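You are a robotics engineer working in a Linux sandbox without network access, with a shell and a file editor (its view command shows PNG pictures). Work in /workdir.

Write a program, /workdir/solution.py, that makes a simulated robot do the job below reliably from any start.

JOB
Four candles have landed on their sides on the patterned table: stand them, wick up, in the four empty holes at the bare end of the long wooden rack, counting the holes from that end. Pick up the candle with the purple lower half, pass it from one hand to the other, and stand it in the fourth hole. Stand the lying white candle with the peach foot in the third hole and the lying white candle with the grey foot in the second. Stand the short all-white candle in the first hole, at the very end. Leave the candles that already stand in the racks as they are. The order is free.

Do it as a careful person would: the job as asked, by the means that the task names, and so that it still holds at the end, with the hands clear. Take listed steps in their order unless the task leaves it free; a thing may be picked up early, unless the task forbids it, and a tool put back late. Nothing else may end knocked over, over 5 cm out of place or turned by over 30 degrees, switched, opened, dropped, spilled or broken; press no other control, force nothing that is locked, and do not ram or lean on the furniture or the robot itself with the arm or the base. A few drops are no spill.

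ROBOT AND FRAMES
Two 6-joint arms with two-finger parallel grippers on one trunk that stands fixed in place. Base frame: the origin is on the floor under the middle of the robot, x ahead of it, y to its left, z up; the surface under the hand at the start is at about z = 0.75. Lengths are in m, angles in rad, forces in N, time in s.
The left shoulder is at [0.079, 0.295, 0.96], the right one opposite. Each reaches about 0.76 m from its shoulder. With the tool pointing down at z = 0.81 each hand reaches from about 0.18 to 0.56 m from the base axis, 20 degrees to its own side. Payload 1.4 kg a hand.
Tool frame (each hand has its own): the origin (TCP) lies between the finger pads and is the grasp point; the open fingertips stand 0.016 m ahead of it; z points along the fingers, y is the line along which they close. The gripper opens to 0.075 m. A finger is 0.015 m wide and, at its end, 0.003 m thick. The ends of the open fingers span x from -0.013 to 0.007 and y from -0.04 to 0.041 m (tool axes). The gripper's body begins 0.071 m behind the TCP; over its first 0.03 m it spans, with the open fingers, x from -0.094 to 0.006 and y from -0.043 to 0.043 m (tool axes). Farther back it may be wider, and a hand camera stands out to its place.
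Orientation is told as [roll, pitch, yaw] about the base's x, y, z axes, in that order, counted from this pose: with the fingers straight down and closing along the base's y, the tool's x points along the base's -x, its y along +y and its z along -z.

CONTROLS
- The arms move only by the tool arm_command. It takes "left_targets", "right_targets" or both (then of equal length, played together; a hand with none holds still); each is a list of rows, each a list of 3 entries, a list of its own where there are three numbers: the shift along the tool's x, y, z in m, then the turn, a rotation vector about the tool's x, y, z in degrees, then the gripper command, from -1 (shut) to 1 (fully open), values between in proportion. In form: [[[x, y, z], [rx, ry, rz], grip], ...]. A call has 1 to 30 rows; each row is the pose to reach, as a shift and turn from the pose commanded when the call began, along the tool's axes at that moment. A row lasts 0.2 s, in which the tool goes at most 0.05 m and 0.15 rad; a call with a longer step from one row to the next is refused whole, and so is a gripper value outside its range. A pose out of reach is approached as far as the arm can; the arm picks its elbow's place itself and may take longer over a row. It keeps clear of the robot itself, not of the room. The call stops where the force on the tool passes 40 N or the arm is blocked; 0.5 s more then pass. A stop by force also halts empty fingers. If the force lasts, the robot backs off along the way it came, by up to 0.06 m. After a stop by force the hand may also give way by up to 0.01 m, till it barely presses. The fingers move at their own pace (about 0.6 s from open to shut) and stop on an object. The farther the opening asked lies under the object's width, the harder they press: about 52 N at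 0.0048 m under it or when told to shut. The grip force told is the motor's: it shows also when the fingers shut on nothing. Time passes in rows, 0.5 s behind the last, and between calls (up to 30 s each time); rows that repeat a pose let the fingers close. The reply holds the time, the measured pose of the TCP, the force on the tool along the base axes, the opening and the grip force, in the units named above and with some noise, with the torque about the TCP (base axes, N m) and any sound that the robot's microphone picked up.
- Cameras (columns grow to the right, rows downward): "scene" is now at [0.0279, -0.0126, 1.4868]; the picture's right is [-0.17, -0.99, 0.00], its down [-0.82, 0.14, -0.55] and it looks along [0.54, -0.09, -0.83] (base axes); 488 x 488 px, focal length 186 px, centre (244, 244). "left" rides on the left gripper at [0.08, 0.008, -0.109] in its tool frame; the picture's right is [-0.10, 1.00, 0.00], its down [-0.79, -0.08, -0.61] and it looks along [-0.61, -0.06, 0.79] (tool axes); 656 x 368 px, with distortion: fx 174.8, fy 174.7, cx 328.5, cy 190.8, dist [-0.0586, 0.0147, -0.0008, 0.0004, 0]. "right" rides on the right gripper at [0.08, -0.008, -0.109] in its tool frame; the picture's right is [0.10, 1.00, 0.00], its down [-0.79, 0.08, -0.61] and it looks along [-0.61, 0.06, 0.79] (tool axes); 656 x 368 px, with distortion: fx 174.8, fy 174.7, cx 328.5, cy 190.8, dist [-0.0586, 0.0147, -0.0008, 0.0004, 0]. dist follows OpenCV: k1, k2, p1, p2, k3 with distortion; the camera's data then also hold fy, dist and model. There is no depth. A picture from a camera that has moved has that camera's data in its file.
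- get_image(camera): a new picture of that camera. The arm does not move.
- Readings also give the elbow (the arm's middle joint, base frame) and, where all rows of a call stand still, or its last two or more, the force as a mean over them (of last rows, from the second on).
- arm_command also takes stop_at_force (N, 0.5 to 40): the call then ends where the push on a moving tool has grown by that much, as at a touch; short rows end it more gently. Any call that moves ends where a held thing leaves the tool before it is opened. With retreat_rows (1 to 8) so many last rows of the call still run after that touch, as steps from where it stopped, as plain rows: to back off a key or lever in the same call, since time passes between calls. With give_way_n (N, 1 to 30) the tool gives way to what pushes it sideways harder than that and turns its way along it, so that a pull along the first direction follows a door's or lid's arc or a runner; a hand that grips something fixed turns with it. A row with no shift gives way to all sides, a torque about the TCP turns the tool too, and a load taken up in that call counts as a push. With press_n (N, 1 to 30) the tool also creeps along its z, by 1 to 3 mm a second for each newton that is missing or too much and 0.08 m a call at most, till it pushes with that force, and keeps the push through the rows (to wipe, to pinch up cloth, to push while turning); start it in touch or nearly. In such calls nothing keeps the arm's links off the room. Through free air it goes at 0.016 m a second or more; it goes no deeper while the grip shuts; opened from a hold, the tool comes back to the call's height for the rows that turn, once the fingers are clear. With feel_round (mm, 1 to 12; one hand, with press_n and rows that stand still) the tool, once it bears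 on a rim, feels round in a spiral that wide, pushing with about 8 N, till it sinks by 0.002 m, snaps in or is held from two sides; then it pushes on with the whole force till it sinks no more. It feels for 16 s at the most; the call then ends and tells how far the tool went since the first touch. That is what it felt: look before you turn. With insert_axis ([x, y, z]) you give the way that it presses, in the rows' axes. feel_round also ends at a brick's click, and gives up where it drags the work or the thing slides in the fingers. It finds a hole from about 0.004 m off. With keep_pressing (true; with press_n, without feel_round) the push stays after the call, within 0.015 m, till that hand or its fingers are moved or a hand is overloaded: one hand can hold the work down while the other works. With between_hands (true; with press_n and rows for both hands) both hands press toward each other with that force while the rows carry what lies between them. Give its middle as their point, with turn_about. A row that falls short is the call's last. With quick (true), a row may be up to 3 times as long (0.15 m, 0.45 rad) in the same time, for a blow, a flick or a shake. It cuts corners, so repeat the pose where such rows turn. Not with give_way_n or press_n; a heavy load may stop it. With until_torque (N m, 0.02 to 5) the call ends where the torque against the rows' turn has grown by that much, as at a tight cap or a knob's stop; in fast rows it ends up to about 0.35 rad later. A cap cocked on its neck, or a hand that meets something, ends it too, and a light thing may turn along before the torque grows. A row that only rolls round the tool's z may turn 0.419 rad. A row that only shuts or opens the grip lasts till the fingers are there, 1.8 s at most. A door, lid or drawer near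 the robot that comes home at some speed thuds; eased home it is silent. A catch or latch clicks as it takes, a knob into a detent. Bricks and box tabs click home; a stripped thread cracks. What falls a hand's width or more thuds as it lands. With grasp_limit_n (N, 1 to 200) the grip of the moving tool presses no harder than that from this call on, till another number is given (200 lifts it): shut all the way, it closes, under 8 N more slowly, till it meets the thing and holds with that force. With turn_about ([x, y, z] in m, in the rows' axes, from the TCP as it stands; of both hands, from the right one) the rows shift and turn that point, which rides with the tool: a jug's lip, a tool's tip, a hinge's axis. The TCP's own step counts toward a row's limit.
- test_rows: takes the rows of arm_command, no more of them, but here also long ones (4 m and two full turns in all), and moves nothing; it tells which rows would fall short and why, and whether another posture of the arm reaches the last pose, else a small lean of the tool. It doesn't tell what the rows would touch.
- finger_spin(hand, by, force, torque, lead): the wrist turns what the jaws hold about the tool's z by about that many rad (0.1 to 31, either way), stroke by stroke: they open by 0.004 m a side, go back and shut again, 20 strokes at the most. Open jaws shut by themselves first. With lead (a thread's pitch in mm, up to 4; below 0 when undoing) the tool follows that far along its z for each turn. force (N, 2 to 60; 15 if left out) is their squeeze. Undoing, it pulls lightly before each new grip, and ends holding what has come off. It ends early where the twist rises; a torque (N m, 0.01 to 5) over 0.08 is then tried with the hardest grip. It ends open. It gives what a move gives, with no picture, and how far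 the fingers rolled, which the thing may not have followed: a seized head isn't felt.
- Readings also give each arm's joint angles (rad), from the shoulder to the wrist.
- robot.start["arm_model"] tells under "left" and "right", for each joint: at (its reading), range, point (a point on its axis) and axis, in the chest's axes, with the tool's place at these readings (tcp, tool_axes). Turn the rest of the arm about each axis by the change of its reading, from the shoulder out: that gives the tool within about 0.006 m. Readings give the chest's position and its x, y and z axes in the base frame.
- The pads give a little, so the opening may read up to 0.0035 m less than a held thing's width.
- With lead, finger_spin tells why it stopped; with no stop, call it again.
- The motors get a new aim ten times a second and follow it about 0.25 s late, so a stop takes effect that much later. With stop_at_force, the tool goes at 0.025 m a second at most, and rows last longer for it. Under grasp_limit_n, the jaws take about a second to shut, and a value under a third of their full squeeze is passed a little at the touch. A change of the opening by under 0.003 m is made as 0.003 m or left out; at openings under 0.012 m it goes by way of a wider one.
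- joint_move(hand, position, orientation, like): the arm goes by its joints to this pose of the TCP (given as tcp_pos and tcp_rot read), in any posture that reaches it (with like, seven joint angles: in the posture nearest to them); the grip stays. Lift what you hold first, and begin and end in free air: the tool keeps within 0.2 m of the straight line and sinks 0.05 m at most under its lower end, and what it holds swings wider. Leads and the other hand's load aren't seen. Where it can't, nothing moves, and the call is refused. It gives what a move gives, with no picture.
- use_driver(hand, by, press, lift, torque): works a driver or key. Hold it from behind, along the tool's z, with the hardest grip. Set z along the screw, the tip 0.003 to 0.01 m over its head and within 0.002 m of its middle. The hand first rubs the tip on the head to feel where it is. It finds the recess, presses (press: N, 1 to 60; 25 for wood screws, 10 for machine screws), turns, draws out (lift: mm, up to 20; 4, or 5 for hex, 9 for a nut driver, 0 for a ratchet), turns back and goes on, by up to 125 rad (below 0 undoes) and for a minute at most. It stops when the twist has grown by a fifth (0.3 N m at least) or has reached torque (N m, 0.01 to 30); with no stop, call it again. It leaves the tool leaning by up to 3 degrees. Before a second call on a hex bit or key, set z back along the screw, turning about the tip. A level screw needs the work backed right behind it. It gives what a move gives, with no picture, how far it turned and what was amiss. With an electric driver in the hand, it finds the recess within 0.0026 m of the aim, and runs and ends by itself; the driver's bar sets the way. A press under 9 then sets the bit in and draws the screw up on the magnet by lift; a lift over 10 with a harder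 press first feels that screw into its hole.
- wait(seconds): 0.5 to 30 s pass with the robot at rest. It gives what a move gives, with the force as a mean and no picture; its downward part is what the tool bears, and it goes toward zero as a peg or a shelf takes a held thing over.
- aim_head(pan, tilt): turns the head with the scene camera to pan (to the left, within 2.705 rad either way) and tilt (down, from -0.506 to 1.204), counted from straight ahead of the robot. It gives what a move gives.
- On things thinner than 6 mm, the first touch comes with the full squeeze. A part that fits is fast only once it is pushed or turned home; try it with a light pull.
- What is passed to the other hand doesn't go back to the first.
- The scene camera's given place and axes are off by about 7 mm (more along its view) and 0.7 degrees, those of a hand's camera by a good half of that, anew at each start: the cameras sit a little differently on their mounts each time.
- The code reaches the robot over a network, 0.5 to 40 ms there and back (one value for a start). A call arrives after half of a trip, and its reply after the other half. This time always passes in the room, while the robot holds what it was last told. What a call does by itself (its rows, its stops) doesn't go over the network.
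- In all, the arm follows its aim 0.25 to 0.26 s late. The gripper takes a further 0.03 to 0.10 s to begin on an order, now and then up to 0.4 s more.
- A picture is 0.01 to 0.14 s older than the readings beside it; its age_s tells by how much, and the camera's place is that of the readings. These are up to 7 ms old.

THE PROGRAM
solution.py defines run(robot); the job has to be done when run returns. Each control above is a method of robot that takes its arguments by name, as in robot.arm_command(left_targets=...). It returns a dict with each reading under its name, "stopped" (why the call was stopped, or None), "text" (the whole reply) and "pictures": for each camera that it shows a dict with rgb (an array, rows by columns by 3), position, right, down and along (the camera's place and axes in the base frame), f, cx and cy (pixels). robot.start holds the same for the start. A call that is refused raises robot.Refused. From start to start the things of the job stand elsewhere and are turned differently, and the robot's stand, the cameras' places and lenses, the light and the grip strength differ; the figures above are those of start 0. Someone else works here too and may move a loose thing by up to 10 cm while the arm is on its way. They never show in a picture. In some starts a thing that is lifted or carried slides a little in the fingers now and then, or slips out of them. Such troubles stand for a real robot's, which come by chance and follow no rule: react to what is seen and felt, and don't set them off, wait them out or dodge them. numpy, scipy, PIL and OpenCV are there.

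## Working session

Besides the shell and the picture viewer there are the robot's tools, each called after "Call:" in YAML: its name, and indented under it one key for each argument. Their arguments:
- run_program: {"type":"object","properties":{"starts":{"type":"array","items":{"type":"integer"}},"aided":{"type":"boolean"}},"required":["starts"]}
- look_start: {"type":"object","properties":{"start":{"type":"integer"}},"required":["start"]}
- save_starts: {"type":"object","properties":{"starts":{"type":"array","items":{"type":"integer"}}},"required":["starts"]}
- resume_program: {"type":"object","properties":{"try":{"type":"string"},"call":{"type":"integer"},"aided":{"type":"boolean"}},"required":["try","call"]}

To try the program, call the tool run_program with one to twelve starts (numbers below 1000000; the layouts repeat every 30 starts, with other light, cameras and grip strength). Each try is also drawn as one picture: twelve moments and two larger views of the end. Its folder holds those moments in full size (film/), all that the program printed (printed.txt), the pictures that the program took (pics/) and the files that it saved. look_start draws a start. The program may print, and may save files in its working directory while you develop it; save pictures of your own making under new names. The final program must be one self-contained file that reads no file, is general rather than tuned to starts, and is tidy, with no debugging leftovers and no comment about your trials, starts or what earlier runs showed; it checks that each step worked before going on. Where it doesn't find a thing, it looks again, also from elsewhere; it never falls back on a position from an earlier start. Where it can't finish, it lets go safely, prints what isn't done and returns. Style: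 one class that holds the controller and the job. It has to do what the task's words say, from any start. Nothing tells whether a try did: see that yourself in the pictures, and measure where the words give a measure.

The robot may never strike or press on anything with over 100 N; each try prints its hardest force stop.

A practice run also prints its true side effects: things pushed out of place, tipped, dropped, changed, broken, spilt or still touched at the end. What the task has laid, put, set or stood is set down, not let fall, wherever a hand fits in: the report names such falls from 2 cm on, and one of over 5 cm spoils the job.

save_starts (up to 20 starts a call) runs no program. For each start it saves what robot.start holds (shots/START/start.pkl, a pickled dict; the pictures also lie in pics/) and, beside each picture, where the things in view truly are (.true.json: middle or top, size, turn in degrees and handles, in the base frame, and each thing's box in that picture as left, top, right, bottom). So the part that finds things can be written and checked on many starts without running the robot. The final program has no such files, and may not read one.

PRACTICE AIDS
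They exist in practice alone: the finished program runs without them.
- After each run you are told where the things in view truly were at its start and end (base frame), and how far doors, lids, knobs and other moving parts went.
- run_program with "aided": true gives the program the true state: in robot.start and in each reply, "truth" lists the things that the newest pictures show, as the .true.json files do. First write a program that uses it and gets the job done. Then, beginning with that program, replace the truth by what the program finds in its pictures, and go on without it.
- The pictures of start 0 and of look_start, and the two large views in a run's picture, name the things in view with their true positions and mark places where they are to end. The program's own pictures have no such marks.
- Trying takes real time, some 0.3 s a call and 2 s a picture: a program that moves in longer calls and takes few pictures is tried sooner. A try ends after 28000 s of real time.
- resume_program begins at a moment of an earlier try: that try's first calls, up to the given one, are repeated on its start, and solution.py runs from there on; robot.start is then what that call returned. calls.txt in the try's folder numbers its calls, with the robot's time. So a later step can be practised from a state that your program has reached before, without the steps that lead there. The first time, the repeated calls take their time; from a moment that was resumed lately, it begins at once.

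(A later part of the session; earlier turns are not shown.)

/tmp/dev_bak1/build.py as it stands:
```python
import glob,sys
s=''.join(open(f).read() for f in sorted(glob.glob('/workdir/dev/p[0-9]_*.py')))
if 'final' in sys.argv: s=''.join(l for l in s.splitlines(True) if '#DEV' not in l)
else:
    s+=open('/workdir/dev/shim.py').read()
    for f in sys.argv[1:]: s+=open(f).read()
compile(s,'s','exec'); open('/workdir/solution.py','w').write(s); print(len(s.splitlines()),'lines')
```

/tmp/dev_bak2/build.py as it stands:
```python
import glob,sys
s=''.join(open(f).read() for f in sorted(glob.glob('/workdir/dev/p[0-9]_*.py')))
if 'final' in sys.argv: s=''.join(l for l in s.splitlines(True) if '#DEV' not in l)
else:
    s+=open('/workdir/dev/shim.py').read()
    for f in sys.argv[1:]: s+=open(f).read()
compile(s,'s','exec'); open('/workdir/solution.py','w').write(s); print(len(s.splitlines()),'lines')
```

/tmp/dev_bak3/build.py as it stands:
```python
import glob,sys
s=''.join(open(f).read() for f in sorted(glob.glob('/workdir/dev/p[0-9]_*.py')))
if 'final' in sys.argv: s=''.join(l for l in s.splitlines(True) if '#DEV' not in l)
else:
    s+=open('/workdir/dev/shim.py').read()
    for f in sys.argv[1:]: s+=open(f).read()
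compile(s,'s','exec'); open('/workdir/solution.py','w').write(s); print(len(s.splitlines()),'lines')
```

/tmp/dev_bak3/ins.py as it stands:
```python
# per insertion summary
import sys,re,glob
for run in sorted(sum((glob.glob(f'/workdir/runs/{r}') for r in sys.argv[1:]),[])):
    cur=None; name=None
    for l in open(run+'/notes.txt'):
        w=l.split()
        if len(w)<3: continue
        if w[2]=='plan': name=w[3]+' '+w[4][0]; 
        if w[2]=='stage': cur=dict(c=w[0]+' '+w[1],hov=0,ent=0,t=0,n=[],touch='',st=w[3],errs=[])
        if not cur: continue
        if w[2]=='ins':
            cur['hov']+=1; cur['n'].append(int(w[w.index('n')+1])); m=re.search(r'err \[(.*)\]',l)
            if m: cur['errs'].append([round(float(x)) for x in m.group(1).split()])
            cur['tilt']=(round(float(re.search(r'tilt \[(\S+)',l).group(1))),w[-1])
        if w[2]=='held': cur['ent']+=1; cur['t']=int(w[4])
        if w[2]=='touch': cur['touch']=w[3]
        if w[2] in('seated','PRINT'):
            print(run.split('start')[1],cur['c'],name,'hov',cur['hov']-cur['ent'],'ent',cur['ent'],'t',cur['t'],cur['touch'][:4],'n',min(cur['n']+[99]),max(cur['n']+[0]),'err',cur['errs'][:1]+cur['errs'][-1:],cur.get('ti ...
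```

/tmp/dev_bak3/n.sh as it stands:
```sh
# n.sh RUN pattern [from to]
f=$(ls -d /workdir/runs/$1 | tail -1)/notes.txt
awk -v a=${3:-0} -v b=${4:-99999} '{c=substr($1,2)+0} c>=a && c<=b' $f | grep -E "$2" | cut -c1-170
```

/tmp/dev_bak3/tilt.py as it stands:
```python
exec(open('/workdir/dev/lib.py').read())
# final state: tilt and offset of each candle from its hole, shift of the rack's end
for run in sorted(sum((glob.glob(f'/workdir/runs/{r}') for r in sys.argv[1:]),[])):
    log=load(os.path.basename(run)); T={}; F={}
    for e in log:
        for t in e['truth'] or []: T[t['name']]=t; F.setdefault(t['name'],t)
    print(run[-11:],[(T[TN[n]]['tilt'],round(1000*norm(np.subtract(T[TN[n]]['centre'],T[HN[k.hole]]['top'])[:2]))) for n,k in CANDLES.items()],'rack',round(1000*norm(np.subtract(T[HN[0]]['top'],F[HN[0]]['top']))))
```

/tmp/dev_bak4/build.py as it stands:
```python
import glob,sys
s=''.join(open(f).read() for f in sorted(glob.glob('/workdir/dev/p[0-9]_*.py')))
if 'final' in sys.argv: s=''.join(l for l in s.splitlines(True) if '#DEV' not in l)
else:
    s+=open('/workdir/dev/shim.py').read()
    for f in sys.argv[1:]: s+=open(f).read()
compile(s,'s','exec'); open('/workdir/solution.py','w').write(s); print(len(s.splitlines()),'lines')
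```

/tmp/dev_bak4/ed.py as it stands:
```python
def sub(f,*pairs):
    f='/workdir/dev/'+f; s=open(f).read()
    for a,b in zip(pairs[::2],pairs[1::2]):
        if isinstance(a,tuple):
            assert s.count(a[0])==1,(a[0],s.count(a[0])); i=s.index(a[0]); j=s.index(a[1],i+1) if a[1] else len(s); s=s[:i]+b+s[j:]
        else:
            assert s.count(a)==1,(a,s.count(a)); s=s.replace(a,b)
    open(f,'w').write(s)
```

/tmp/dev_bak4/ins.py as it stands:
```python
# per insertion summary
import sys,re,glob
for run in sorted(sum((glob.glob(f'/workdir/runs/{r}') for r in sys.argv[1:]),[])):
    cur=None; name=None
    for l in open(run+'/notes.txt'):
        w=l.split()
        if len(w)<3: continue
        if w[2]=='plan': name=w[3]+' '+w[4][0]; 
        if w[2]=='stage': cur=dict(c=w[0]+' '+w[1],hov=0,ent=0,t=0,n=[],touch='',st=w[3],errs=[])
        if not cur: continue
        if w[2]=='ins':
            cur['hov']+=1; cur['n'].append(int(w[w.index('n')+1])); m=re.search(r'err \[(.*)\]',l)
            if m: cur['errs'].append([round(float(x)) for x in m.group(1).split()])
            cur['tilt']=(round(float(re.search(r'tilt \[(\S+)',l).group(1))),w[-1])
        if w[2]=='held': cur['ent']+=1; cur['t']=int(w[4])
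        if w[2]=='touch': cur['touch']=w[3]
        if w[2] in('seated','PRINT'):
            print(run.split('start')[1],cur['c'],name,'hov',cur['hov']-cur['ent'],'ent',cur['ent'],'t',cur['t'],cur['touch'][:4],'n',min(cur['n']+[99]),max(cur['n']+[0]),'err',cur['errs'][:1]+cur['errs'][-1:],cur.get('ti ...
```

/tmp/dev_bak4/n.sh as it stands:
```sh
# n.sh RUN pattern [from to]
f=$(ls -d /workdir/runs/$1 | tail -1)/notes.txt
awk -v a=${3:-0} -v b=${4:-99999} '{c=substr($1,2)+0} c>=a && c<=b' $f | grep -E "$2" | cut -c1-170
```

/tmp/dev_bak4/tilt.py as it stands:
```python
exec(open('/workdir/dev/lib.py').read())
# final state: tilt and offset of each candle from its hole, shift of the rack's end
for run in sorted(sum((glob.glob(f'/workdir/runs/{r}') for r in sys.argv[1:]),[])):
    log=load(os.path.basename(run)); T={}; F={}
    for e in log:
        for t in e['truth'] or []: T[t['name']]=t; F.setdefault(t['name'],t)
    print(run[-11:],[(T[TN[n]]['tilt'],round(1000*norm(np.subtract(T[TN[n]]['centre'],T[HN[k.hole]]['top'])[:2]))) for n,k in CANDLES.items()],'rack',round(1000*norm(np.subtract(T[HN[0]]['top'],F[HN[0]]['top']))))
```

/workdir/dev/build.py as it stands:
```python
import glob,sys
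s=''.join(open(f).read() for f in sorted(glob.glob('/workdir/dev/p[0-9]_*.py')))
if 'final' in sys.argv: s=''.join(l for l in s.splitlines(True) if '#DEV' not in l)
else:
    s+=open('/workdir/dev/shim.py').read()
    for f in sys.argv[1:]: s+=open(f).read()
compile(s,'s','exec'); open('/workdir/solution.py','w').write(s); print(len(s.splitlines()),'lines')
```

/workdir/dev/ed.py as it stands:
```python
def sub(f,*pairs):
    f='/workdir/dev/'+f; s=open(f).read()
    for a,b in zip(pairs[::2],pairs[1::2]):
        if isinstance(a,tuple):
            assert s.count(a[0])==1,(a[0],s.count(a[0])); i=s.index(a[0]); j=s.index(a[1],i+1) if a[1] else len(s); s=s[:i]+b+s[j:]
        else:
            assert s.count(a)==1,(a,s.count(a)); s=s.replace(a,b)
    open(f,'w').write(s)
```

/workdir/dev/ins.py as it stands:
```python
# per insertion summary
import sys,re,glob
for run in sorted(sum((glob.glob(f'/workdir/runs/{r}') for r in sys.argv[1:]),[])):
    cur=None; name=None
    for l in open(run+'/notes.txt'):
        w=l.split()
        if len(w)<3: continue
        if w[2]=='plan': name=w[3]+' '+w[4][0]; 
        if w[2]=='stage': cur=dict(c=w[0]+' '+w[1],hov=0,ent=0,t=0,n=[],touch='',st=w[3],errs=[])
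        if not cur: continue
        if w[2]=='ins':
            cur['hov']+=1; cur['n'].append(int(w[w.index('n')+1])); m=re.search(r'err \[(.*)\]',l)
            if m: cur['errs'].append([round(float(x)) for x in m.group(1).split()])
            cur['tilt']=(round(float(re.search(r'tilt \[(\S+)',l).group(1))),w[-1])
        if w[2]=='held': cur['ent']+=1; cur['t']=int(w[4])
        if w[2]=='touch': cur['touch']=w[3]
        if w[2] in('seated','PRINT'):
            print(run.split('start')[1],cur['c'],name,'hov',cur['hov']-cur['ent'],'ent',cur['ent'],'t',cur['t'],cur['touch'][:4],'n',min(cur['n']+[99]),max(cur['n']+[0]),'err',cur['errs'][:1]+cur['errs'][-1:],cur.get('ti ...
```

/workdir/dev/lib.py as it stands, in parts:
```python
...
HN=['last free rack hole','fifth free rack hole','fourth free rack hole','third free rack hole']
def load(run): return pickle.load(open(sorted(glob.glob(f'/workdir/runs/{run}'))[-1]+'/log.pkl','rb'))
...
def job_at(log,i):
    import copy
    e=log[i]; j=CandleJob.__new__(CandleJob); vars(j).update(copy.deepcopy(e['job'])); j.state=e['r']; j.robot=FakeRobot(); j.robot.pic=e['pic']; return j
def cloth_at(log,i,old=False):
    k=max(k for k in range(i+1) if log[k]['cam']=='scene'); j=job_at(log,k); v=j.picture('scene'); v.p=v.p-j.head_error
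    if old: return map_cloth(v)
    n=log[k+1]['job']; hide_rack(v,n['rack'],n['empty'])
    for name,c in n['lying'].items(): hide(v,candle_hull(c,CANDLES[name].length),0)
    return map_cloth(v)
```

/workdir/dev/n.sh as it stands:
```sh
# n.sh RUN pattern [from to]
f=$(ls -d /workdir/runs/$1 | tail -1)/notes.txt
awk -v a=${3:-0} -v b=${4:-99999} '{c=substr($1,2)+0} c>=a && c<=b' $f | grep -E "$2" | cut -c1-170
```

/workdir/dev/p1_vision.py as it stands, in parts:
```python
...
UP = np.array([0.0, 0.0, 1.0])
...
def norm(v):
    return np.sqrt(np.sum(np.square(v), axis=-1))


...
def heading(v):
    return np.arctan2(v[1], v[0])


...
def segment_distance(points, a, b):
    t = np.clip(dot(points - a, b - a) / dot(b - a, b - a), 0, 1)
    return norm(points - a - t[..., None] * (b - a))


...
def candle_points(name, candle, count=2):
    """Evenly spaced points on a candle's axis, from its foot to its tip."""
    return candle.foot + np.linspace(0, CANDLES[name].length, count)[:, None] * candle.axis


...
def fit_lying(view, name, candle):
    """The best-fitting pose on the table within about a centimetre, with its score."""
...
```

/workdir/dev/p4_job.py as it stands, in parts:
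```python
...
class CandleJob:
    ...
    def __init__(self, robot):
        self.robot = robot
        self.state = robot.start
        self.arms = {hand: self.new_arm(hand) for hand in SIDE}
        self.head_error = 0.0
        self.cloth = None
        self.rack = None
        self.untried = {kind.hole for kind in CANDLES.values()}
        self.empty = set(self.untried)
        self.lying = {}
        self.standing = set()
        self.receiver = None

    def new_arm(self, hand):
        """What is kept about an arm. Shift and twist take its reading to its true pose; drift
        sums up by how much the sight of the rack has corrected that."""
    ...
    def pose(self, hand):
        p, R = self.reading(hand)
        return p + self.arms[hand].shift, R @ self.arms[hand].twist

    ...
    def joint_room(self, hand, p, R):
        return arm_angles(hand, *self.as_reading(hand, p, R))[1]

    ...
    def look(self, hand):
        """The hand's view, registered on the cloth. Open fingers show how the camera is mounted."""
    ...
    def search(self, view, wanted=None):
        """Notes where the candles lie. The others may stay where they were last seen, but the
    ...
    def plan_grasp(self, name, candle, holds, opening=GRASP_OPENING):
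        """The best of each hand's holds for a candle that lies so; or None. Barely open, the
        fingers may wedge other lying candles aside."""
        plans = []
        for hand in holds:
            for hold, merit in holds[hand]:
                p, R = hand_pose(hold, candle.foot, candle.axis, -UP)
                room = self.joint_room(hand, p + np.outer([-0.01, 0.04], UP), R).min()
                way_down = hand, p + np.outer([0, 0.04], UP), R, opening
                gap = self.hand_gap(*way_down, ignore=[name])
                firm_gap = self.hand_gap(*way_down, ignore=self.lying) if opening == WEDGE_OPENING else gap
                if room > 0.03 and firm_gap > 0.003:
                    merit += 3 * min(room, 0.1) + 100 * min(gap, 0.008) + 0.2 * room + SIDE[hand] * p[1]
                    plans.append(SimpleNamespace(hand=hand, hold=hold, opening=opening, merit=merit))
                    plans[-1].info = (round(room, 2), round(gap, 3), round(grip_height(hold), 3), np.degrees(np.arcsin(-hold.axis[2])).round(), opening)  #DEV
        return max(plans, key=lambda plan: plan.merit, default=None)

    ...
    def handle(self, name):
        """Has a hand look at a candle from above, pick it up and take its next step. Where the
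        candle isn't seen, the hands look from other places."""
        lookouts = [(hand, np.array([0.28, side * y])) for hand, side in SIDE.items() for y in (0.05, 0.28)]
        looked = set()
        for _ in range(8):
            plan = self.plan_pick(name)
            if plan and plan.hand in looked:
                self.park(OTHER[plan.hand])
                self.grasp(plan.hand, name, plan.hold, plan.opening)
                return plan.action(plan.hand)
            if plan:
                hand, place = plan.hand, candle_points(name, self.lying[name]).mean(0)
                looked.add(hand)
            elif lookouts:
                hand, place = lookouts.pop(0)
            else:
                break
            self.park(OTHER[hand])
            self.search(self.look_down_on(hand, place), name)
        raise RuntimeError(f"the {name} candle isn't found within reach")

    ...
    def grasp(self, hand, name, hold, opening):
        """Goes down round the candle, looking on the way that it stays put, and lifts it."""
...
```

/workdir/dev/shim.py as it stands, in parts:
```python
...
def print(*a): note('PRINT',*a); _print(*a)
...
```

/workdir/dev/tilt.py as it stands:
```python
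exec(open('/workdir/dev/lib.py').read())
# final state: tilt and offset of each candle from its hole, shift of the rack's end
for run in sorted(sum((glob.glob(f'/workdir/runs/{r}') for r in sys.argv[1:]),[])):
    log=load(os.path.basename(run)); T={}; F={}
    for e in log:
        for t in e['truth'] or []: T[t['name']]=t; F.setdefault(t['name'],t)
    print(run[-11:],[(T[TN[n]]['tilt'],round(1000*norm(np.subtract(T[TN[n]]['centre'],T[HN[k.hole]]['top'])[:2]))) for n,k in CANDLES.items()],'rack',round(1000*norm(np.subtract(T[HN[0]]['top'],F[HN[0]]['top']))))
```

```bash
cd /workdir/dev; bash n.sh 022_start49 'PRINT|plan |search|locate|look|travel' 175 205; cd ../runs; python - <<'E'
import pickle,glob,re
for d in sorted(glob.glob('022*')):
    C=pickle.load(open(d+'/moves.pkl','rb')); k=0
    for i,(n,kw,r) in enumerate(C):
        m=re.search(r'far as the arm can.*',r['text'])
        if m and k<5: k+=1; h=list(kw)[0][:-8]; print(d,i+1,h,len(list(kw.values())[0]),m.group(0)[18:150],r[h+'_tcp_pos'],r[h+'_tcp_rot'],r[h+'_joint angles'])
E
cd ../dev; python ins.py '022_start76'; bash n.sh 022_start76 'PRINT|plan |lay ' 
```

```text
c175 p70 look right 0.946 [8.7 7.3 -1.2] [2.6 1.1 -4.6]
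c175 p70 locate [0.519 0.759 0.000] 55.635 0.344
c178 p70 PRINT Setback: the fingers missed the candle
c180 p70 travel right [0.250 -0.450 1.000] [0.035 0.000 0.070] 0.076 gap 0.024 stray 0.000
c182 p71 search purple 0.197 -0.407 56 0.33;
c182 p71 plan purple right pass_over (0.300 0.004 0.033 -3.000 0.050)
c182 p71 travel right [0.258 -0.318 0.890] [0.000 0.000 0.030] 0.010 gap 0.091 stray 0.010
c184 p72 look right 0.964 [6.1 4.1 -2.5] [1.9 -1.8 -4.1]
c184 p72 search purple 0.200 -0.403 56 0.37;
c184 p72 plan purple right pass_over (0.280 0.003 0.033 -15.000 0.050)
c184 p72 travel right [0.219 -0.375 0.807] [0.035 0.000 0.070] 0.800 gap -0.003 stray 0.012
c186 p73 look right 0.946 [8.6 7.5 -0.8] [2.6 1.1 -4.6]
c186 p73 locate [0.707 0.642 0.000] 55.621 0.340
c189 p73 PRINT Setback: the fingers missed the candle
c191 p73 travel right [0.250 -0.450 1.000] [0.035 0.000 0.070] 0.076 gap 0.024 stray 0.000
c193 p74 search purple 0.197 -0.407 55 0.33;
c193 p74 plan purple right pass_over (0.300 0.004 0.033 -3.000 0.050)
c193 p74 travel right [0.258 -0.318 0.890] [0.000 0.000 0.030] 0.010 gap 0.091 stray 0.010
c195 p75 look right 0.962 [6.3 4.1 -2.6] [2.0 -1.8 -4.2]
c195 p75 search purple 0.200 -0.403 56 0.35;
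c195 p75 plan purple right pass_over (0.280 0.003 0.033 -15.000 0.050)
c195 p75 travel right [0.219 -0.375 0.807] [0.035 0.000 0.120] 0.806 gap -0.003 stray 0.009
c197 p76 look right 0.946 [8.7 7.1 -1.1] [2.6 1.1 -4.7]
c197 p76 locate [0.566 0.827 0.000] 55.630 0.356
c200 p76 PRINT Setback: the fingers missed the candle
c202 p76 travel right [0.250 -0.450 1.000] [0.035 0.000 0.070] 0.095 gap 0.021 stray 0.000
c204 p77 search purple 0.196 -0.406 55 0.33;
c204 p77 plan purple right pass_over (0.300 0.004 0.033 -3.000 0.050)
c204 p77 travel right [0.258 -0.318 0.890] [0.000 0.000 0.030] 0.010 gap 0.091 stray 0.011
022_start49 174 right 15 : row 15 (row 15: the arm would meet the robot's body; short by 0.007 m and 0.017 rad) [0.2167, -0.3793, 0.8182] [0.056, -0.215, 0.881] [-0.44, -0.112, 0.0, 2.602, 0.653, 1.349, -1.326]
022_start49 176 right 5 : row 3 (row 3: the arm would meet the robot's body; short by 0.006 m and 0.017 rad) [0.2146, -0.3811, 0.8004] [0.058, -0.241, 0.887] [-0.478, -0.052, 0.0, 2.644, 0.559, 1.323, -1.372]
022_start49 177 right 6 : row 2 (row 2: the arm would meet the robot's body; short by 0.005 m and 0.0 rad) [0.2147, -0.3815, 0.8001] [0.056, -0.242, 0.889] [-0.48, -0.052, 0.0, 2.646, 0.555, 1.323, -1.375]
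022_start49 185 right 15 : row 15 (row 15: the arm would meet the robot's body; short by 0.004 m and 0.017 rad) [0.22, -0.3806, 0.8165] [0.033, -0.231, 0.888] [-0.447, -0.119, 0.0, 2.615, 0.623, 1.339, -1.335]
022_start49 187 right 4 : row 2 (row 2: the arm would meet the robot's body; short by 0.005 m and 0.0 rad) [0.2143, -0.3789, 0.8013] [0.056, -0.251, 0.887] [-0.475, -0.068, 0.0, 2.653, 0.56, 1.314, -1.368]
76 c54 p16 short r hov 5 ent 6 t 0  n 99 117464 err [[-3, -1, 2], [-4, -2, 2]] (7, '7') [-0.7 0.7 -22.0] -0.003
76 c108 p37 peach l hov 4 ent 9 t 0  n 99 44207 err [[2, 0, 0], [1, -1, -1]] (6, '7') [-0.5 -0.1 -23.9] -0.001
76 c183 p65 grey l hov 2 ent 7 t 0  n 99 56299 err [[-2, 0, 0], [0, 1, 1]] (6, '6') [-0.9 -0.1 -23.1] 0.004
76 c247 p89 purple r hov 2 ent 7 t 0  n 99 38264 err [[-1, 0, 0], [0, -1, 1]] (6, '6') [-1.2 -2.3 -23.0] 0.003
c7 p1 plan grey left put (0.870 0.038 0.107 -10.000 0.050)
c9 p2 plan grey left put (0.920 0.040 0.086 0.000 0.050)
c22 p5 PRINT scrambled grey [0.250 0.060] -151
c25 p6 plan purple right put (0.750 0.020 0.086 0.000 0.050)
c27 p7 plan purple right put (0.690 0.020 0.086 0.000 0.050)
c40 p10 PRINT scrambled purple [0.280 -0.070] -35
c43 p12 plan short right stand (0.100 0.009 0.068 21.000 0.050)
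c45 p13 plan short right stand (0.100 0.008 0.068 21.000 0.050)
c80 p28 plan peach left lay_down (0.840 0.020 0.086 0.000 0.050)
c82 p29 plan peach left lay_down (0.850 0.013 0.107 0.000 0.050)
c89 p31 lay [0.173 0.200 0.761] -0.000
c97 p33 plan peach left stand (0.570 0.013 0.095 24.000 0.050)
c99 p34 plan peach left stand (0.560 0.011 0.095 24.000 0.050)
c138 p51 plan grey left lay_down (0.340 0.019 0.064 0.000 0.050)
c140 p52 plan grey left lay_down (0.390 0.008 0.086 0.000 0.050)
c150 p55 lay [0.211 0.192 0.761] -22.918
c158 p57 plan grey left stand (0.510 0.008 0.092 18.000 0.050)
c160 p58 plan grey left stand (0.530 0.009 0.092 18.000 0.050)
c168 p60 PRINT Setback: the left arm stopped short: stopped in row 3 (left hand): the held thing left the tool; the commanded pose is now the measured one
c172 p61 plan grey left stand (0.510 0.008 0.095 21.000 0.050)
c174 p62 plan grey left stand (0.440 0.009 0.089 24.000 0.050)
c205 p75 plan purple right lay_down (0.770 0.027 0.108 0.000 0.050)
c207 p76 plan purple right lay_down (0.780 0.028 0.108 0.000 0.050)
c214 p78 lay [0.262 -0.150 0.761] -0.000
c222 p80 plan purple right pass_over (0.730 0.007 0.033 -15.000 0.050)
c224 p81 plan purple right pass_over (0.730 0.009 0.033 -15.000 0.050)
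```

```bash
cd /workdir/dev; cat > rackmove.py <<'E'
exec(open('/workdir/dev/lib.py').read())
for d in sorted(glob.glob('/workdir/runs/'+sys.argv[1])):
    log=load(os.path.basename(d)); last=None; o=[]
    for i,e in enumerate(log):
        T={t['name']:t for t in e['truth'] or []}
        if HN[0] in T:
            p=np.array(T[HN[0]]['top'])
            if last is not None and norm(p-last[1])>0.0013: o.append(f"p{last[0]}-{i} c{e['call']} {[t for t in e['tag'] if t not in('look','picture')][-1]} {((p-last[1])*1000).round()[:2]}")
            last=(i,p)
    if o: print(d[-11:],' | '.join(o))
E
python rackmove.py '02[12]*'; python rackmove.py '018*'
```

```text
021_start40 p47-48 c117 survey [2. 1.]
022_start70 p29-30 c84 survey [1. 1.] | p61-62 c159 survey [2. 1.]
022_start76 p27-28 c80 survey [4. 0.]
018_start12 p15-16 c42 survey [2. 0.]
```

```bash
cd /workdir/dev; cat > t_d.py <<'E'
exec(open('/workdir/dev/lib.py').read())
import multiprocessing as mp
cv2.setNumThreads(1)
def one(run):
    log=load(run); o=[]
    for i,e in enumerate(log[:-1]):
        if 'look_down_on' in e['tag'] and 'grasp' in log[i+1]['tag'] and 'short' not in e['job']['standing']:
            c=log[i+1]['job']['lying'].get('short')
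            j=job_at(log,i+1)
            if c is None or segment_distance(j.pose(e['cam'])[0],*candle_points('short',c))>0.07: continue
            r=[]
            for k in (i,i+1):
                j=job_at(log,k); j.cloth=cloth_at(log,k); v=j.look(e['cam'])
                a=fit_lying(v,'short',c); b=fit_lying(v,'short',SimpleNamespace(foot=c.foot+c.axis*0.162,axis=-c.axis)); r.append(round(a.score-b.score,3))
            o.append((round(np.degrees(heading(c.axis))),*r))
    return run,o
if __name__=='__main__':
    for r in mp.Pool(2).map(one,[os.path.basename(d) for d in sorted(glob.glob('/workdir/runs/'+sys.argv[1]))]): print(r[0][-2:],r[1],end='; ')
E
python t_d.py '02[12]*'
```

```text
36 [(0, 0.114, 0.065)]; 37 [(-1, 0.122, 0.06), (-1, 0.116, 0.049)]; 38 [(0, 0.099, 0.05), (7, 0.122, 0.092)]; 39 [(0, 0.099, 0.046)]; 40 [(0, 0.066, 0.047)]; 41 [(0, 0.1, 0.063)]; 42 [(0, 0.12, 0.063)]; 43 [(0, 0.105, 0.048)]; 44 [(0, 0.1, 0.053)]; 45 [(0, 0.116, -0.034), (42, 0.107, 0.086)]; 46 [(1, 0.1, 0.057)]; 47 [(0, 0.12, 0.061)]; 48 [(0, 0.127, 0.053)]; 49 [(0, 0.093, 0.113), (45, 0.06, 0.103)]; 66 [(1, 0.142, 0.062)]; 67 [(-1, 0.099, 0.054)]; 70 [(0, 0.075, 0.053)]; 72 [(0, 0.125, 0.069)]; 76 [(-1, 0.125, 0.067)]; 77 [(0, 0.132, 0.057)]; 
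```

```bash
cd /workdir/dev; cat > e.py <<'E'
from ed import sub
sub('p4_job.py',
'''        self.receiver = None

''','''        self.receiver = None
        self.failed_grasps = []

''',
'''        """The best of each hand's holds for a candle that lies so; or None. Barely open, the
        fingers may wedge other lying candles aside."""''',
'''        """The best of each hand's holds for a candle that lies so, but none where two grasps have
        just failed; or None. Barely open, the fingers may wedge other lying candles aside."""''',
'''                room = self.joint_room(hand, p + np.outer([-0.01, 0.04], UP), R).min()
                way_down''','''                if sum(norm(p - place) < 0.01 for place in self.failed_grasps) > 1:
                    continue
                room = self.joint_room(hand, p + np.outer([-0.01, 0.04], UP), R).min()
                way_down''',
'''SimpleNamespace(hand=hand, hold=hold, opening=opening, merit=merit)''','''SimpleNamespace(hand=hand, hold=hold, opening=opening, place=p, merit=merit)''',
'''                self.grasp(plan.hand, name, plan.hold, plan.opening)
''','''                self.failed_grasps.append(plan.place)
                self.grasp(plan.hand, name, plan.hold, plan.opening)
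                self.failed_grasps.clear()
''',
'''        raise RuntimeError(f"the {name} candle isn't found within reach")''','''        self.failed_grasps.clear()
        raise RuntimeError(f"the {name} candle isn't found within reach")''')
E
python e.py; cd ..; python dev/build.py; sed -n 166,172p runs/022_start49/calls.txt
```

```text
1524 lines
166 258.1 s get_image
167 259.5 s arm_command
168 260.6 s arm_command
169 262.6 s arm_command
170 268.2 s arm_command
171 268.2 s get_image
172 273.3 s arm_command
```

Call:
resume_program:
  try: "022_start49"
  call: 170
  aided: true

```text
start 49: the program ran to its end; ended at 405 s after 99 calls; force stops 0; side effects: none; picture: runs/023_start49/film.png
truly, at the start (base frame, m): lilac dipped candle middle [0.383, -0.15, 0.761], turned 90.0 degrees; third free rack hole top [0.482, 0.068, 0.773], turned 90.0 degrees; drying block middle [1.672, -1.05, 0.823], turned 57.0 degrees; peach dipped candle middle [0.349, 0.167, 0.761], turned 90.0 degrees; fourth free rack hole top [0.512, 0.018, 0.773], turned 90.0 degrees; grey dipped candle middle [0.349, 0.067, 0.761], turned 90.0 degrees; fifth free rack hole top [0.482, -0.032, 0.773], turned 90.0 degrees; short candle middle [0.357, -0.05, 0.761], turned 90.0 degrees; last free rack hole top [0.512, -0.082, 0.773], turned 90.0 degrees; dotted candle middle [0.475, 0.267, 0.875], turned 159.0 degrees; mint dipped candle middle [0.499, 0.231, 0.875], turned 161.0 degrees; gold dot candle middle [0.512, 0.118, 0.886], turned -150.0 degrees; copper painted candle middle [0.497, 0.297, 0.876], turned 160.0 degrees; cloud pattern candle middle [0.472, 0.339, 0.875], turned 157.0 degrees; end drying rack middle [0.498, 0.15, 0.773], turned 90.0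 degrees; spotted candle middle [0.498, 0.364, 0.878], turned 159.0 degrees
truly, at the end (base frame, m): lilac dipped candle middle [0.483, 0.068, 0.886], turned 57.0 degrees; third free rack hole top [0.482, 0.068, 0.773], turned 90.0 degrees; drying block middle [1.672, -1.05, 0.823], turned 57.0 degrees; peach dipped candle middle [0.513, 0.018, 0.886], turned 90.0 degrees; fourth free rack hole top [0.512, 0.018, 0.773], turned 90.0 degrees; grey dipped candle middle [0.483, -0.032, 0.886], turned 89.0 degrees; fifth free rack hole top [0.482, -0.032, 0.773], turned 90.0 degrees; short candle middle [0.513, -0.082, 0.86], turned 114.0 degrees; last free rack hole top [0.512, -0.082, 0.773], turned 90.0 degrees; mobile phone middle [0.185, 0.468, 0.754], turned 92.0 degrees; ribbed glass middle [0.315, 0.597, 0.806], turned 90.0 degrees; plastic pot middle [0.394, 0.377, 0.775], turned 90.0 degrees; cloud pattern candle middle [0.472, 0.338, 0.875], turned 157.0 degrees; fir sprig candle middle [0.495, 0.453, 0.879], turned 156.0 degrees; lavender candle middle [0.484, 0.544, 0.875], turned 154.0 degrees; spotted candle middle [0.498, 0.364, 0.878], turned 159.0 degrees
Setback: the fingers missed the candle
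Setback: the fingers missed the candle
```

```bash
cd /workdir; printf '\nORDER=("grey","purple","short","peach")\n' > dev/order.py; python dev/build.py dev/order.py
```

```text
1526 lines
```

Call:
run_program:
  starts: [60,63,68,106]
  aided: true

```text
start 60: the program ran to its end; ended at 281 s after 207 calls; force stops 0; side effects: none; picture: runs/024_start60/film.png
truly, at the start (base frame, m): lilac dipped candle middle [0.433, -0.1, 0.761], turned 90.0 degrees; third free rack hole top [0.532, 0.118, 0.773], turned 90.0 degrees; drying block middle [1.692, -1.003, 0.823], turned 11.0 degrees; peach dipped candle middle [0.399, 0.217, 0.761], turned 90.0 degrees; fourth free rack hole top [0.562, 0.068, 0.773], turned 90.0 degrees; grey dipped candle middle [0.399, 0.117, 0.761], turned 90.0 degrees; fifth free rack hole top [0.532, 0.018, 0.773], turned 90.0 degrees; short candle middle [0.407, 0.0, 0.761], turned 90.0 degrees; last free rack hole top [0.562, -0.032, 0.773], turned 90.0 degrees; dotted candle middle [0.525, 0.317, 0.875], turned 159.0 degrees; mint dipped candle middle [0.549, 0.281, 0.875], turned 161.0 degrees; gold dot candle middle [0.562, 0.168, 0.886], turned -150.0 degrees; copper painted candle middle [0.547, 0.347, 0.876], turned 160.0 degrees; cloud pattern candle middle [0.522, 0.389, 0.875], turned 157.0 degrees; end drying rack middle [0.548, 0.2, 0.773], turned 90.0 degrees; spotted candle middle [0.548, 0.414, 0.878], turned 159.0 degrees
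truly, at the end (base frame, m): lilac dipped candle middle [0.532, 0.119, 0.886], turned -170.0 degrees; third free rack hole top [0.532, 0.119, 0.773], turned 90.0 degrees; drying block middle [1.692, -1.003, 0.823], turned 11.0 degrees; peach dipped candle middle [0.563, 0.068, 0.886], turned 148.0 degrees; fourth free rack hole top [0.562, 0.069, 0.773], turned 90.0 degrees; grey dipped candle middle [0.532, 0.018, 0.886], turned 84.0 degrees; fifth free rack hole top [0.532, 0.019, 0.773], turned 90.0 degrees; short candle middle [0.563, -0.031, 0.86], turned 154.0 degrees; last free rack hole top [0.562, -0.031, 0.773], turned 90.0 degrees; mobile phone middle [0.235, 0.518, 0.754], turned 92.0 degrees; plastic pot middle [0.444, 0.427, 0.775], turned 90.0 degrees; cloud pattern candle middle [0.522, 0.389, 0.875], turned 157.0 degrees; ribbed glass middle [0.365, 0.647, 0.806], turned 90.0 degrees; spotted candle middle [0.548, 0.414, 0.878], turned 159.0 degrees; fir sprig candle middle [0.545, 0.503, 0.879], turned 156.0 degrees; dotted candle middle [0.525, 0.317, 0.875], turned 159.0 degrees
Setback: the candle isn't where it was

start 63: the program ran to its end; ended at 295 s after 240 calls; force stops 0; side effects: none; picture: runs/024_start63/film.png
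truly, at the start (base frame, m): lilac dipped candle middle [0.433, -0.2, 0.761], turned 90.0 degrees; third free rack hole top [0.532, 0.018, 0.773], turned 90.0 degrees; drying block middle [1.751, -1.1, 0.823], turned -9.0 degrees; peach dipped candle middle [0.399, 0.117, 0.761], turned 90.0 degrees; fourth free rack hole top [0.562, -0.032, 0.773], turned 90.0 degrees; grey dipped candle middle [0.399, 0.017, 0.761], turned 90.0 degrees; fifth free rack hole top [0.532, -0.082, 0.773], turned 90.0 degrees; short candle middle [0.407, -0.1, 0.761], turned 90.0 degrees; last free rack hole top [0.562, -0.132, 0.773], turned 90.0 degrees; gold dot candle middle [0.562, 0.068, 0.886], turned -150.0 degrees; dotted candle middle [0.525, 0.217, 0.875], turned 159.0 degrees; mint dipped candle middle [0.549, 0.181, 0.875], turned 161.0 degrees; copper painted candle middle [0.547, 0.247, 0.876], turned 160.0 degrees; end drying rack middle [0.548, 0.1, 0.773], turned 90.0 degrees; cloud pattern candle middle [0.522, 0.289, 0.875], turned 157.0 degrees; plastic pot middle [0.444, 0.327, 0.775], turned 90.0 degrees
truly, at the end (base frame, m): lilac dipped candle middle [0.543, 0.03, 0.887], turned -170.0 degrees; third free rack hole top [0.539, 0.019, 0.773], turned 91.0 degrees; drying block middle [1.751, -1.1, 0.823], turned -9.0 degrees; peach dipped candle middle [0.569, -0.03, 0.886], turned 77.0 degrees; fourth free rack hole top [0.57, -0.031, 0.773], turned 91.0 degrees; grey dipped candle middle [0.54, -0.081, 0.886], turned 93.0 degrees; fifth free rack hole top [0.541, -0.081, 0.773], turned 91.0 degrees; short candle middle [0.573, -0.131, 0.86], turned 62.0 degrees; last free rack hole top [0.572, -0.131, 0.773], turned 91.0 degrees; ribbed glass middle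 [0.365, 0.547, 0.806], turned 90.0 degrees; mobile phone middle [0.235, 0.418, 0.754], turned 92.0 degrees; floral napkin middle [0.313, 0.612, 0.75], its own corners [[0.267, 0.67, 0.75], [0.273, 0.551, 0.75], [0.358, 0.554, 0.75], [0.352, 0.674, 0.75]], 100% lying open; ribbed glass middle [0.45, 0.584, 0.806], turned 90.0 degrees; lavender candle middle [0.534, 0.494, 0.875], turned 154.0 degrees; brush pot middle [0.47, 0.493, 0.775], turned 90.0 degrees; plastic pot middle [0.444, 0.327, 0.775], turned 90.0 degrees
Setback: the left arm stopped short: held back

start 68: the program ran to its end; ended at 345 s after 289 calls; force stops 0; side effects: none; picture: runs/024_start68/film.png
truly, at the start (base frame, m): lilac dipped candle middle [0.383, -0.15, 0.761], turned 90.0 degrees; third free rack hole top [0.482, 0.068, 0.773], turned 90.0 degrees; drying block middle [1.686, -1.049, 0.823], turned 145.0 degrees; peach dipped candle middle [0.349, 0.167, 0.761], turned 90.0 degrees; fourth free rack hole top [0.512, 0.018, 0.773], turned 90.0 degrees; grey dipped candle middle [0.349, 0.067, 0.761], turned 90.0 degrees; fifth free rack hole top [0.482, -0.032, 0.773], turned 90.0 degrees; short candle middle [0.357, -0.05, 0.761], turned 90.0 degrees; last free rack hole top [0.512, -0.082, 0.773], turned 90.0 degrees; gold dot candle middle [0.512, 0.118, 0.886], turned -150.0 degrees; dotted candle middle [0.475, 0.267, 0.875], turned 159.0 degrees; mint dipped candle middle [0.499, 0.231, 0.875], turned 161.0 degrees; copper painted candle middle [0.497, 0.297, 0.876], turned 160.0 degrees; cloud pattern candle middle [0.472, 0.339, 0.875], turned 157.0 degrees; end drying rack middle [0.498, 0.15, 0.773], turned 90.0 degrees; spotted candle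 middle [0.498, 0.364, 0.878], turned 159.0 degrees
truly, at the end (base frame, m): lilac dipped candle middle [0.487, 0.068, 0.886], turned -173.0 degrees; third free rack hole top [0.487, 0.069, 0.773], turned 91.0 degrees; drying block middle [1.686, -1.049, 0.823], turned 145.0 degrees; peach dipped candle middle [0.519, 0.019, 0.886], turned 77.0 degrees; fourth free rack hole top [0.518, 0.019, 0.773], turned 91.0 degrees; grey dipped candle middle [0.489, -0.032, 0.886], turned 87.0 degrees; fifth free rack hole top [0.489, -0.031, 0.773], turned 91.0 degrees; short candle middle [0.52, -0.081, 0.86], turned 91.0 degrees; last free rack hole top [0.52, -0.081, 0.773], turned 91.0 degrees; paint brush middle [0.402, 0.516, 0.809], turned -43.0 degrees; paint brush middle [0.397, 0.528, 0.804], turned -45.0 degrees; mobile phone middle [0.185, 0.468, 0.754], turned 92.0 degrees; ribbed glass middle [0.315, 0.597, 0.806], turned 90.0 degrees; plastic pot middle [0.394, 0.377, 0.775], turned 90.0 degrees; fir sprig candle middle [0.495, 0.454, 0.879], turned 156.0 degrees; cloud pattern candle middle [0.473, 0.338, 0.875], turned 158.0 degrees
Setback: the left arm stopped short: held back
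Setback: the left arm stopped short: held back

start 106: the program ran to its end; ended at 588 s after 350 calls; force stops 0; side effects: none; picture: runs/024_start106/film.png
truly, at the start (base frame, m): lilac dipped candle middle [0.383, -0.1, 0.761], turned 90.0 degrees; third free rack hole top [0.482, 0.118, 0.773], turned 90.0 degrees; drying block middle [1.68, -1.017, 0.823], turned -66.0 degrees; peach dipped candle middle [0.349, 0.217, 0.761], turned 90.0 degrees; fourth free rack hole top [0.512, 0.068, 0.773], turned 90.0 degrees; grey dipped candle middle [0.349, 0.117, 0.761], turned 90.0 degrees; fifth free rack hole top [0.482, 0.018, 0.773], turned 90.0 degrees; short candle middle [0.357, 0.0, 0.761], turned 90.0 degrees; last free rack hole top [0.512, -0.032, 0.773], turned 90.0 degrees; gold dot candle middle [0.512, 0.168, 0.886], turned -150.0 degrees; mint dipped candle middle [0.499, 0.281, 0.875], turned 161.0 degrees; dotted candle middle [0.475, 0.317, 0.875], turned 159.0 degrees; end drying rack middle [0.498, 0.2, 0.773], turned 90.0 degrees; copper painted candle middle [0.497, 0.347, 0.876], turned 160.0 degrees; cloud pattern candle middle [0.472, 0.389, 0.875], turned 157.0 degrees; spotted candle middle [0.498, 0.414, 0.878], turned 159.0 degrees
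truly, at the end (base frame, m): lilac dipped candle middle [0.484, 0.118, 0.886], turned -169.0 degrees; third free rack hole top [0.483, 0.118, 0.773], turned 90.0 degrees; drying block middle [1.68, -1.017, 0.823], turned -66.0 degrees; peach dipped candle middle [0.513, 0.068, 0.886], turned 109.0 degrees; fourth free rack hole top [0.513, 0.068, 0.773], turned 90.0 degrees; grey dipped candle middle [0.483, 0.019, 0.886], turned 91.0 degrees; fifth free rack hole top [0.483, 0.018, 0.773], turned 90.0 degrees; short candle middle [0.286, -0.004, 0.761], turned 89.0 degrees; last free rack hole top [0.514, -0.032, 0.773], turned 90.0 degrees; mobile phone middle [0.185, 0.518, 0.754], turned 92.0 degrees; cloud pattern candle middle [0.472, 0.388, 0.875], turned 157.0 degrees; plastic pot middle [0.394, 0.427, 0.775], turned 90.0 degrees; spotted candle middle [0.498, 0.414, 0.878], turned 159.0 degrees; dotted candle middle [0.475, 0.317, 0.875], turned 159.0 degrees; fir sprig candle middle [0.495, 0.503, 0.879], turned 156.0 degrees; copper painted candle middle [0.497, 0.347, 0.876], turned 160.0 degrees
Setback: the left arm stopped short: stopped in row 5 (left hand): the held thing left the tool; the commanded pose is now the measured one
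Setback: the candle isn't held as meant
Setback: the left arm stopped short: held back
Setback: the left arm stopped short: held back
Setback: the left arm stopped short: held back
Setback: the left arm stopped short: held back
Setback: the left arm stopped short: held back
Setback: the left arm stopped short: held back
Setback: the left arm stopped short: held back
Setback: the left arm stopped short: held back
Setback: the left arm stopped short: held back
Setback: the left arm stopped short: held back
Setback: the left arm stopped short: held back
Setback: the left arm stopped short: held back
Setback: the left arm stopped short: held back
Setback: the left arm stopped short: held back
Setback: the left arm stopped short: held back
Setback: the left arm stopped short: held back
Not done: the short candle doesn't stand in hole 1.
```

```bash
cd /workdir/dev; for s in 63 68 106; do echo == $s; bash n.sh 024_start$s 'PRINT|plan |travel|lay |seated|stage' | grep -B4 'held back' | head -22; done; cat > short.py <<'E'
import pickle,glob,re,sys
for d in sorted(glob.glob('/workdir/runs/'+sys.argv[1])):
    C=pickle.load(open(d+'/moves.pkl','rb')); k=0
    for i,(n,kw,r) in enumerate(C):
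        m=re.search(r'far as the arm can.*',r['text'])
        if m and k<4: k+=1; h=list(kw)[0][:-8]; print(d[-8:],i+1,h,len(list(kw.values())[0]),m.group(0)[18:150],r[h+'_tcp_pos'],r[h+'_tcp_rot'],r[h+'_joint angles'])
E
python short.py '024*'; python rackmove.py '024*'; python tilt.py '024*'
```

```text
== 63
c113 p43 travel left [0.339 0.000 0.890] [0.000 0.000 0.030] 0.010 gap 0.060 stray 0.003
c115 p44 plan short left stand (0.130 0.009 0.086 15.000 0.050)
c115 p44 travel left [0.346 -0.001 0.807] [-0.035 0.000 0.030] 0.215 gap 0.009 stray 0.005
c122 p46 travel left [0.513 -0.137 0.943] [-0.070 0.050 0.030] 2.024 gap 0.008 stray 0.014
c123 p46 PRINT Setback: the left arm stopped short: held back
== 68
c116 p45 travel left [0.312 0.052 0.890] [0.000 0.000 0.030] 0.010 gap 0.055 stray 0.005
c118 p46 plan short left stand (0.500 0.008 0.086 15.000 0.050)
c118 p46 travel left [0.315 0.051 0.807] [-0.035 0.000 0.030] 0.207 gap 0.009 stray 0.007
c125 p48 travel left [0.480 -0.110 0.944] [-0.070 0.050 0.000] 2.215 gap 0.003 stray 0.009
c126 p48 PRINT Setback: the left arm stopped short: held back
--
c135 p50 travel left [0.310 -0.051 0.890] [0.000 0.000 0.030] 0.010 gap 0.065 stray 0.009
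c137 p51 plan short left stand (0.150 0.008 0.089 21.000 0.050)
c137 p51 travel left [0.316 -0.051 0.807] [0.000 0.000 0.030] 0.222 gap 0.008 stray 0.008
c144 p53 travel left [0.479 -0.107 0.946] [-0.070 0.050 0.030] 1.852 gap 0.014 stray 0.013
c145 p53 PRINT Setback: the left arm stopped short: held back
== 106
c121 p45 travel left [0.322 -0.049 0.890] [0.000 0.000 0.030] 0.010 gap 0.046 stray 0.005
c123 p46 plan short left stand (0.100 0.010 0.077 21.000 0.050)
c123 p46 travel left [0.337 -0.048 0.807] [0.000 0.000 0.030] 0.084 gap 0.018 stray 0.004
c133 p50 PRINT Setback: the candle isn't held as meant
c135 p50 PRINT Setback: the left arm stopped short: held back
c137 p50 travel left [0.250 0.450 1.000] [-0.070 -0.050 0.070] 1.064 gap -0.001 stray 0.000
c138 p50 PRINT Setback: the left arm stopped short: held back
--
c140 p51 travel left [0.323 -0.035 0.890] [0.000 0.000 0.030] 0.010 gap 0.045 stray 0.010
c142 p52 plan short left stand (0.130 0.009 0.077 21.000 0.050)
c142 p52 travel left [0.337 -0.035 0.807] [-0.035 0.000 0.030] 0.209 gap 0.009 stray 0.008
c149 p54 travel left [0.473 -0.058 0.937] [-0.070 0.050 0.000] 2.083 gap 0.012 stray 0.018
c150 p54 PRINT Setback: the left arm stopped short: held back
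c151 p54 lay [0.199 -0.000 0.761] -0.000
c151 p54 travel left [0.279 -0.001 0.810] [-0.035 0.000 0.030] 0.044 gap 0.027 stray 0.000
c152 p54 PRINT Setback: the left arm stopped short: held back
--
c161 p56 travel left [0.285 0.001 0.890] [0.000 0.000 0.030] 0.010 gap 0.074 stray 0.007
c163 p57 plan short left stand (0.350 0.016 0.092 24.000 0.050)
c163 p57 travel left [0.293 -0.000 0.807] [0.000 0.000 0.030] 0.093 gap 0.016 stray 0.011
c170 p59 travel left [0.478 -0.054 0.948] [-0.070 0.050 0.000] 1.735 gap 0.015 stray 0.004
c171 p59 PRINT Setback: the left arm stopped short: held back
start106 130 left 1 : row 1 (row 1: joint 4 at its end (1 is at the shoulder); short by 0.004 m and 0.035 rad) [0.3345, -0.068, 0.7809] [-0.07, 0.316, 0.016] [0.768, 1.297, 0.0, 0.646, 1.375, 1.299, 0.77]
start106 135 left 5 : row 3 (row 3: joint 4 at its end (1 is at the shoulder); short by 0.005 m and 0.0 rad) [0.3408, -0.0679, 0.7904] [-0.089, 0.302, 0.015] [0.757, 1.276, 0.0, 0.646, 1.377, 1.299, 0.764]
start106 137 left 5 : row 2 (row 2: joint 4 at its end (1 is at the shoulder); short by 0.009 m and 0.0 rad) [0.3385, -0.0644, 0.7913] [-0.078, 0.311, 0.019] [0.756, 1.267, 0.0, 0.665, 1.381, 1.299, 0.764]
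start106 138 left 24 : row 13 (row 13: joint 4 at its end (1 is at the shoulder); short by 0.017 m and 0.017 rad) [0.2226, 0.1435, 1.0131] [-0.072, 0.176, 0.026] [0.548, 0.044, 0.0, 1.695, 1.513, 1.415, 0.571]
_start60 172 left 5 : row 5 (row 5: joint 4 at its end (1 is at the shoulder); short by 0.008 m and 0.0 rad) [0.3521, 0.005, 0.8292] [-0.01, 0.372, -0.019] [0.644, 1.166, 0.0, 0.745, 1.531, 1.347, 0.593]
_start63 123 left 15 : row 14 (row 14: the arm can't take that pose from this posture; short by 0.023 m and 0.052 rad) [0.4744, -0.1039, 0.9453] [0.042, -0.848, 0.133] [0.923, 1.157, 0.0, 0.297, 1.222, 2.309, 0.892]
_start63 124 left 5 : row 1 (row 1: the arm can't take that pose from this posture; short by 0.006 m and 0.0 rad) [0.4732, -0.1031, 0.9463] [0.051, -0.846, 0.126] [0.923, 1.154, 0.0, 0.297, 1.229, 2.311, 0.892]
_start68 126 left 17 : row 16 (row 16: joint 4 at its end (1 is at the shoulder); short by 0.012 m and 0.035 rad) [0.4352, -0.0795, 0.9319] [0.073, -0.944, 0.386] [0.997, 1.18, 0.0, 0.319, 1.508, 2.51, 1.351]
_start68 127 left 5 : row 1 (row 1: joint 4 at its end (1 is at the shoulder); short by 0.005 m and 0.0 rad) [0.4346, -0.0791, 0.9353] [0.072, -0.944, 0.386] [0.997, 1.203, 0.0, 0.258, 1.545, 2.51, 1.351]
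_start68 145 left 16 : row 15 (row 15: joint 4 at its end (1 is at the shoulder); short by 0.018 m and 0.052 rad) [0.4293, -0.0837, 0.9458] [0.078, -0.82, 0.288] [0.976, 1.143, 0.0, 0.284, 1.503, 2.372, 1.208]
_start68 146 left 5 : row 1 (row 1: joint 4 at its end (1 is at the shoulder); short by 0.005 m and 0.0 rad) [0.4288, -0.0832, 0.949] [0.077, -0.82, 0.29] [0.976, 1.148, 0.0, 0.26, 1.518, 2.372, 1.208]
24_start106 p35-36 c91 survey [2. 0.]
024_start63 p75-76 c193 survey [8. 1.]
024_start68 p100-101 c246 enter_hole [2. 1.] | p101-102 c252 survey [4. 0.]
24_start106 [(90, 230), (0, 1), (0, 0), (0, 1)] rack 2
024_start60 [(0, 1), (0, 1), (0, 1), (0, 0)] rack 1
024_start63 [(0, 1), (0, 1), (0, 1), (7, 12)] rack 10
024_start68 [(0, 0), (0, 1), (0, 1), (0, 1)] rack 8
```

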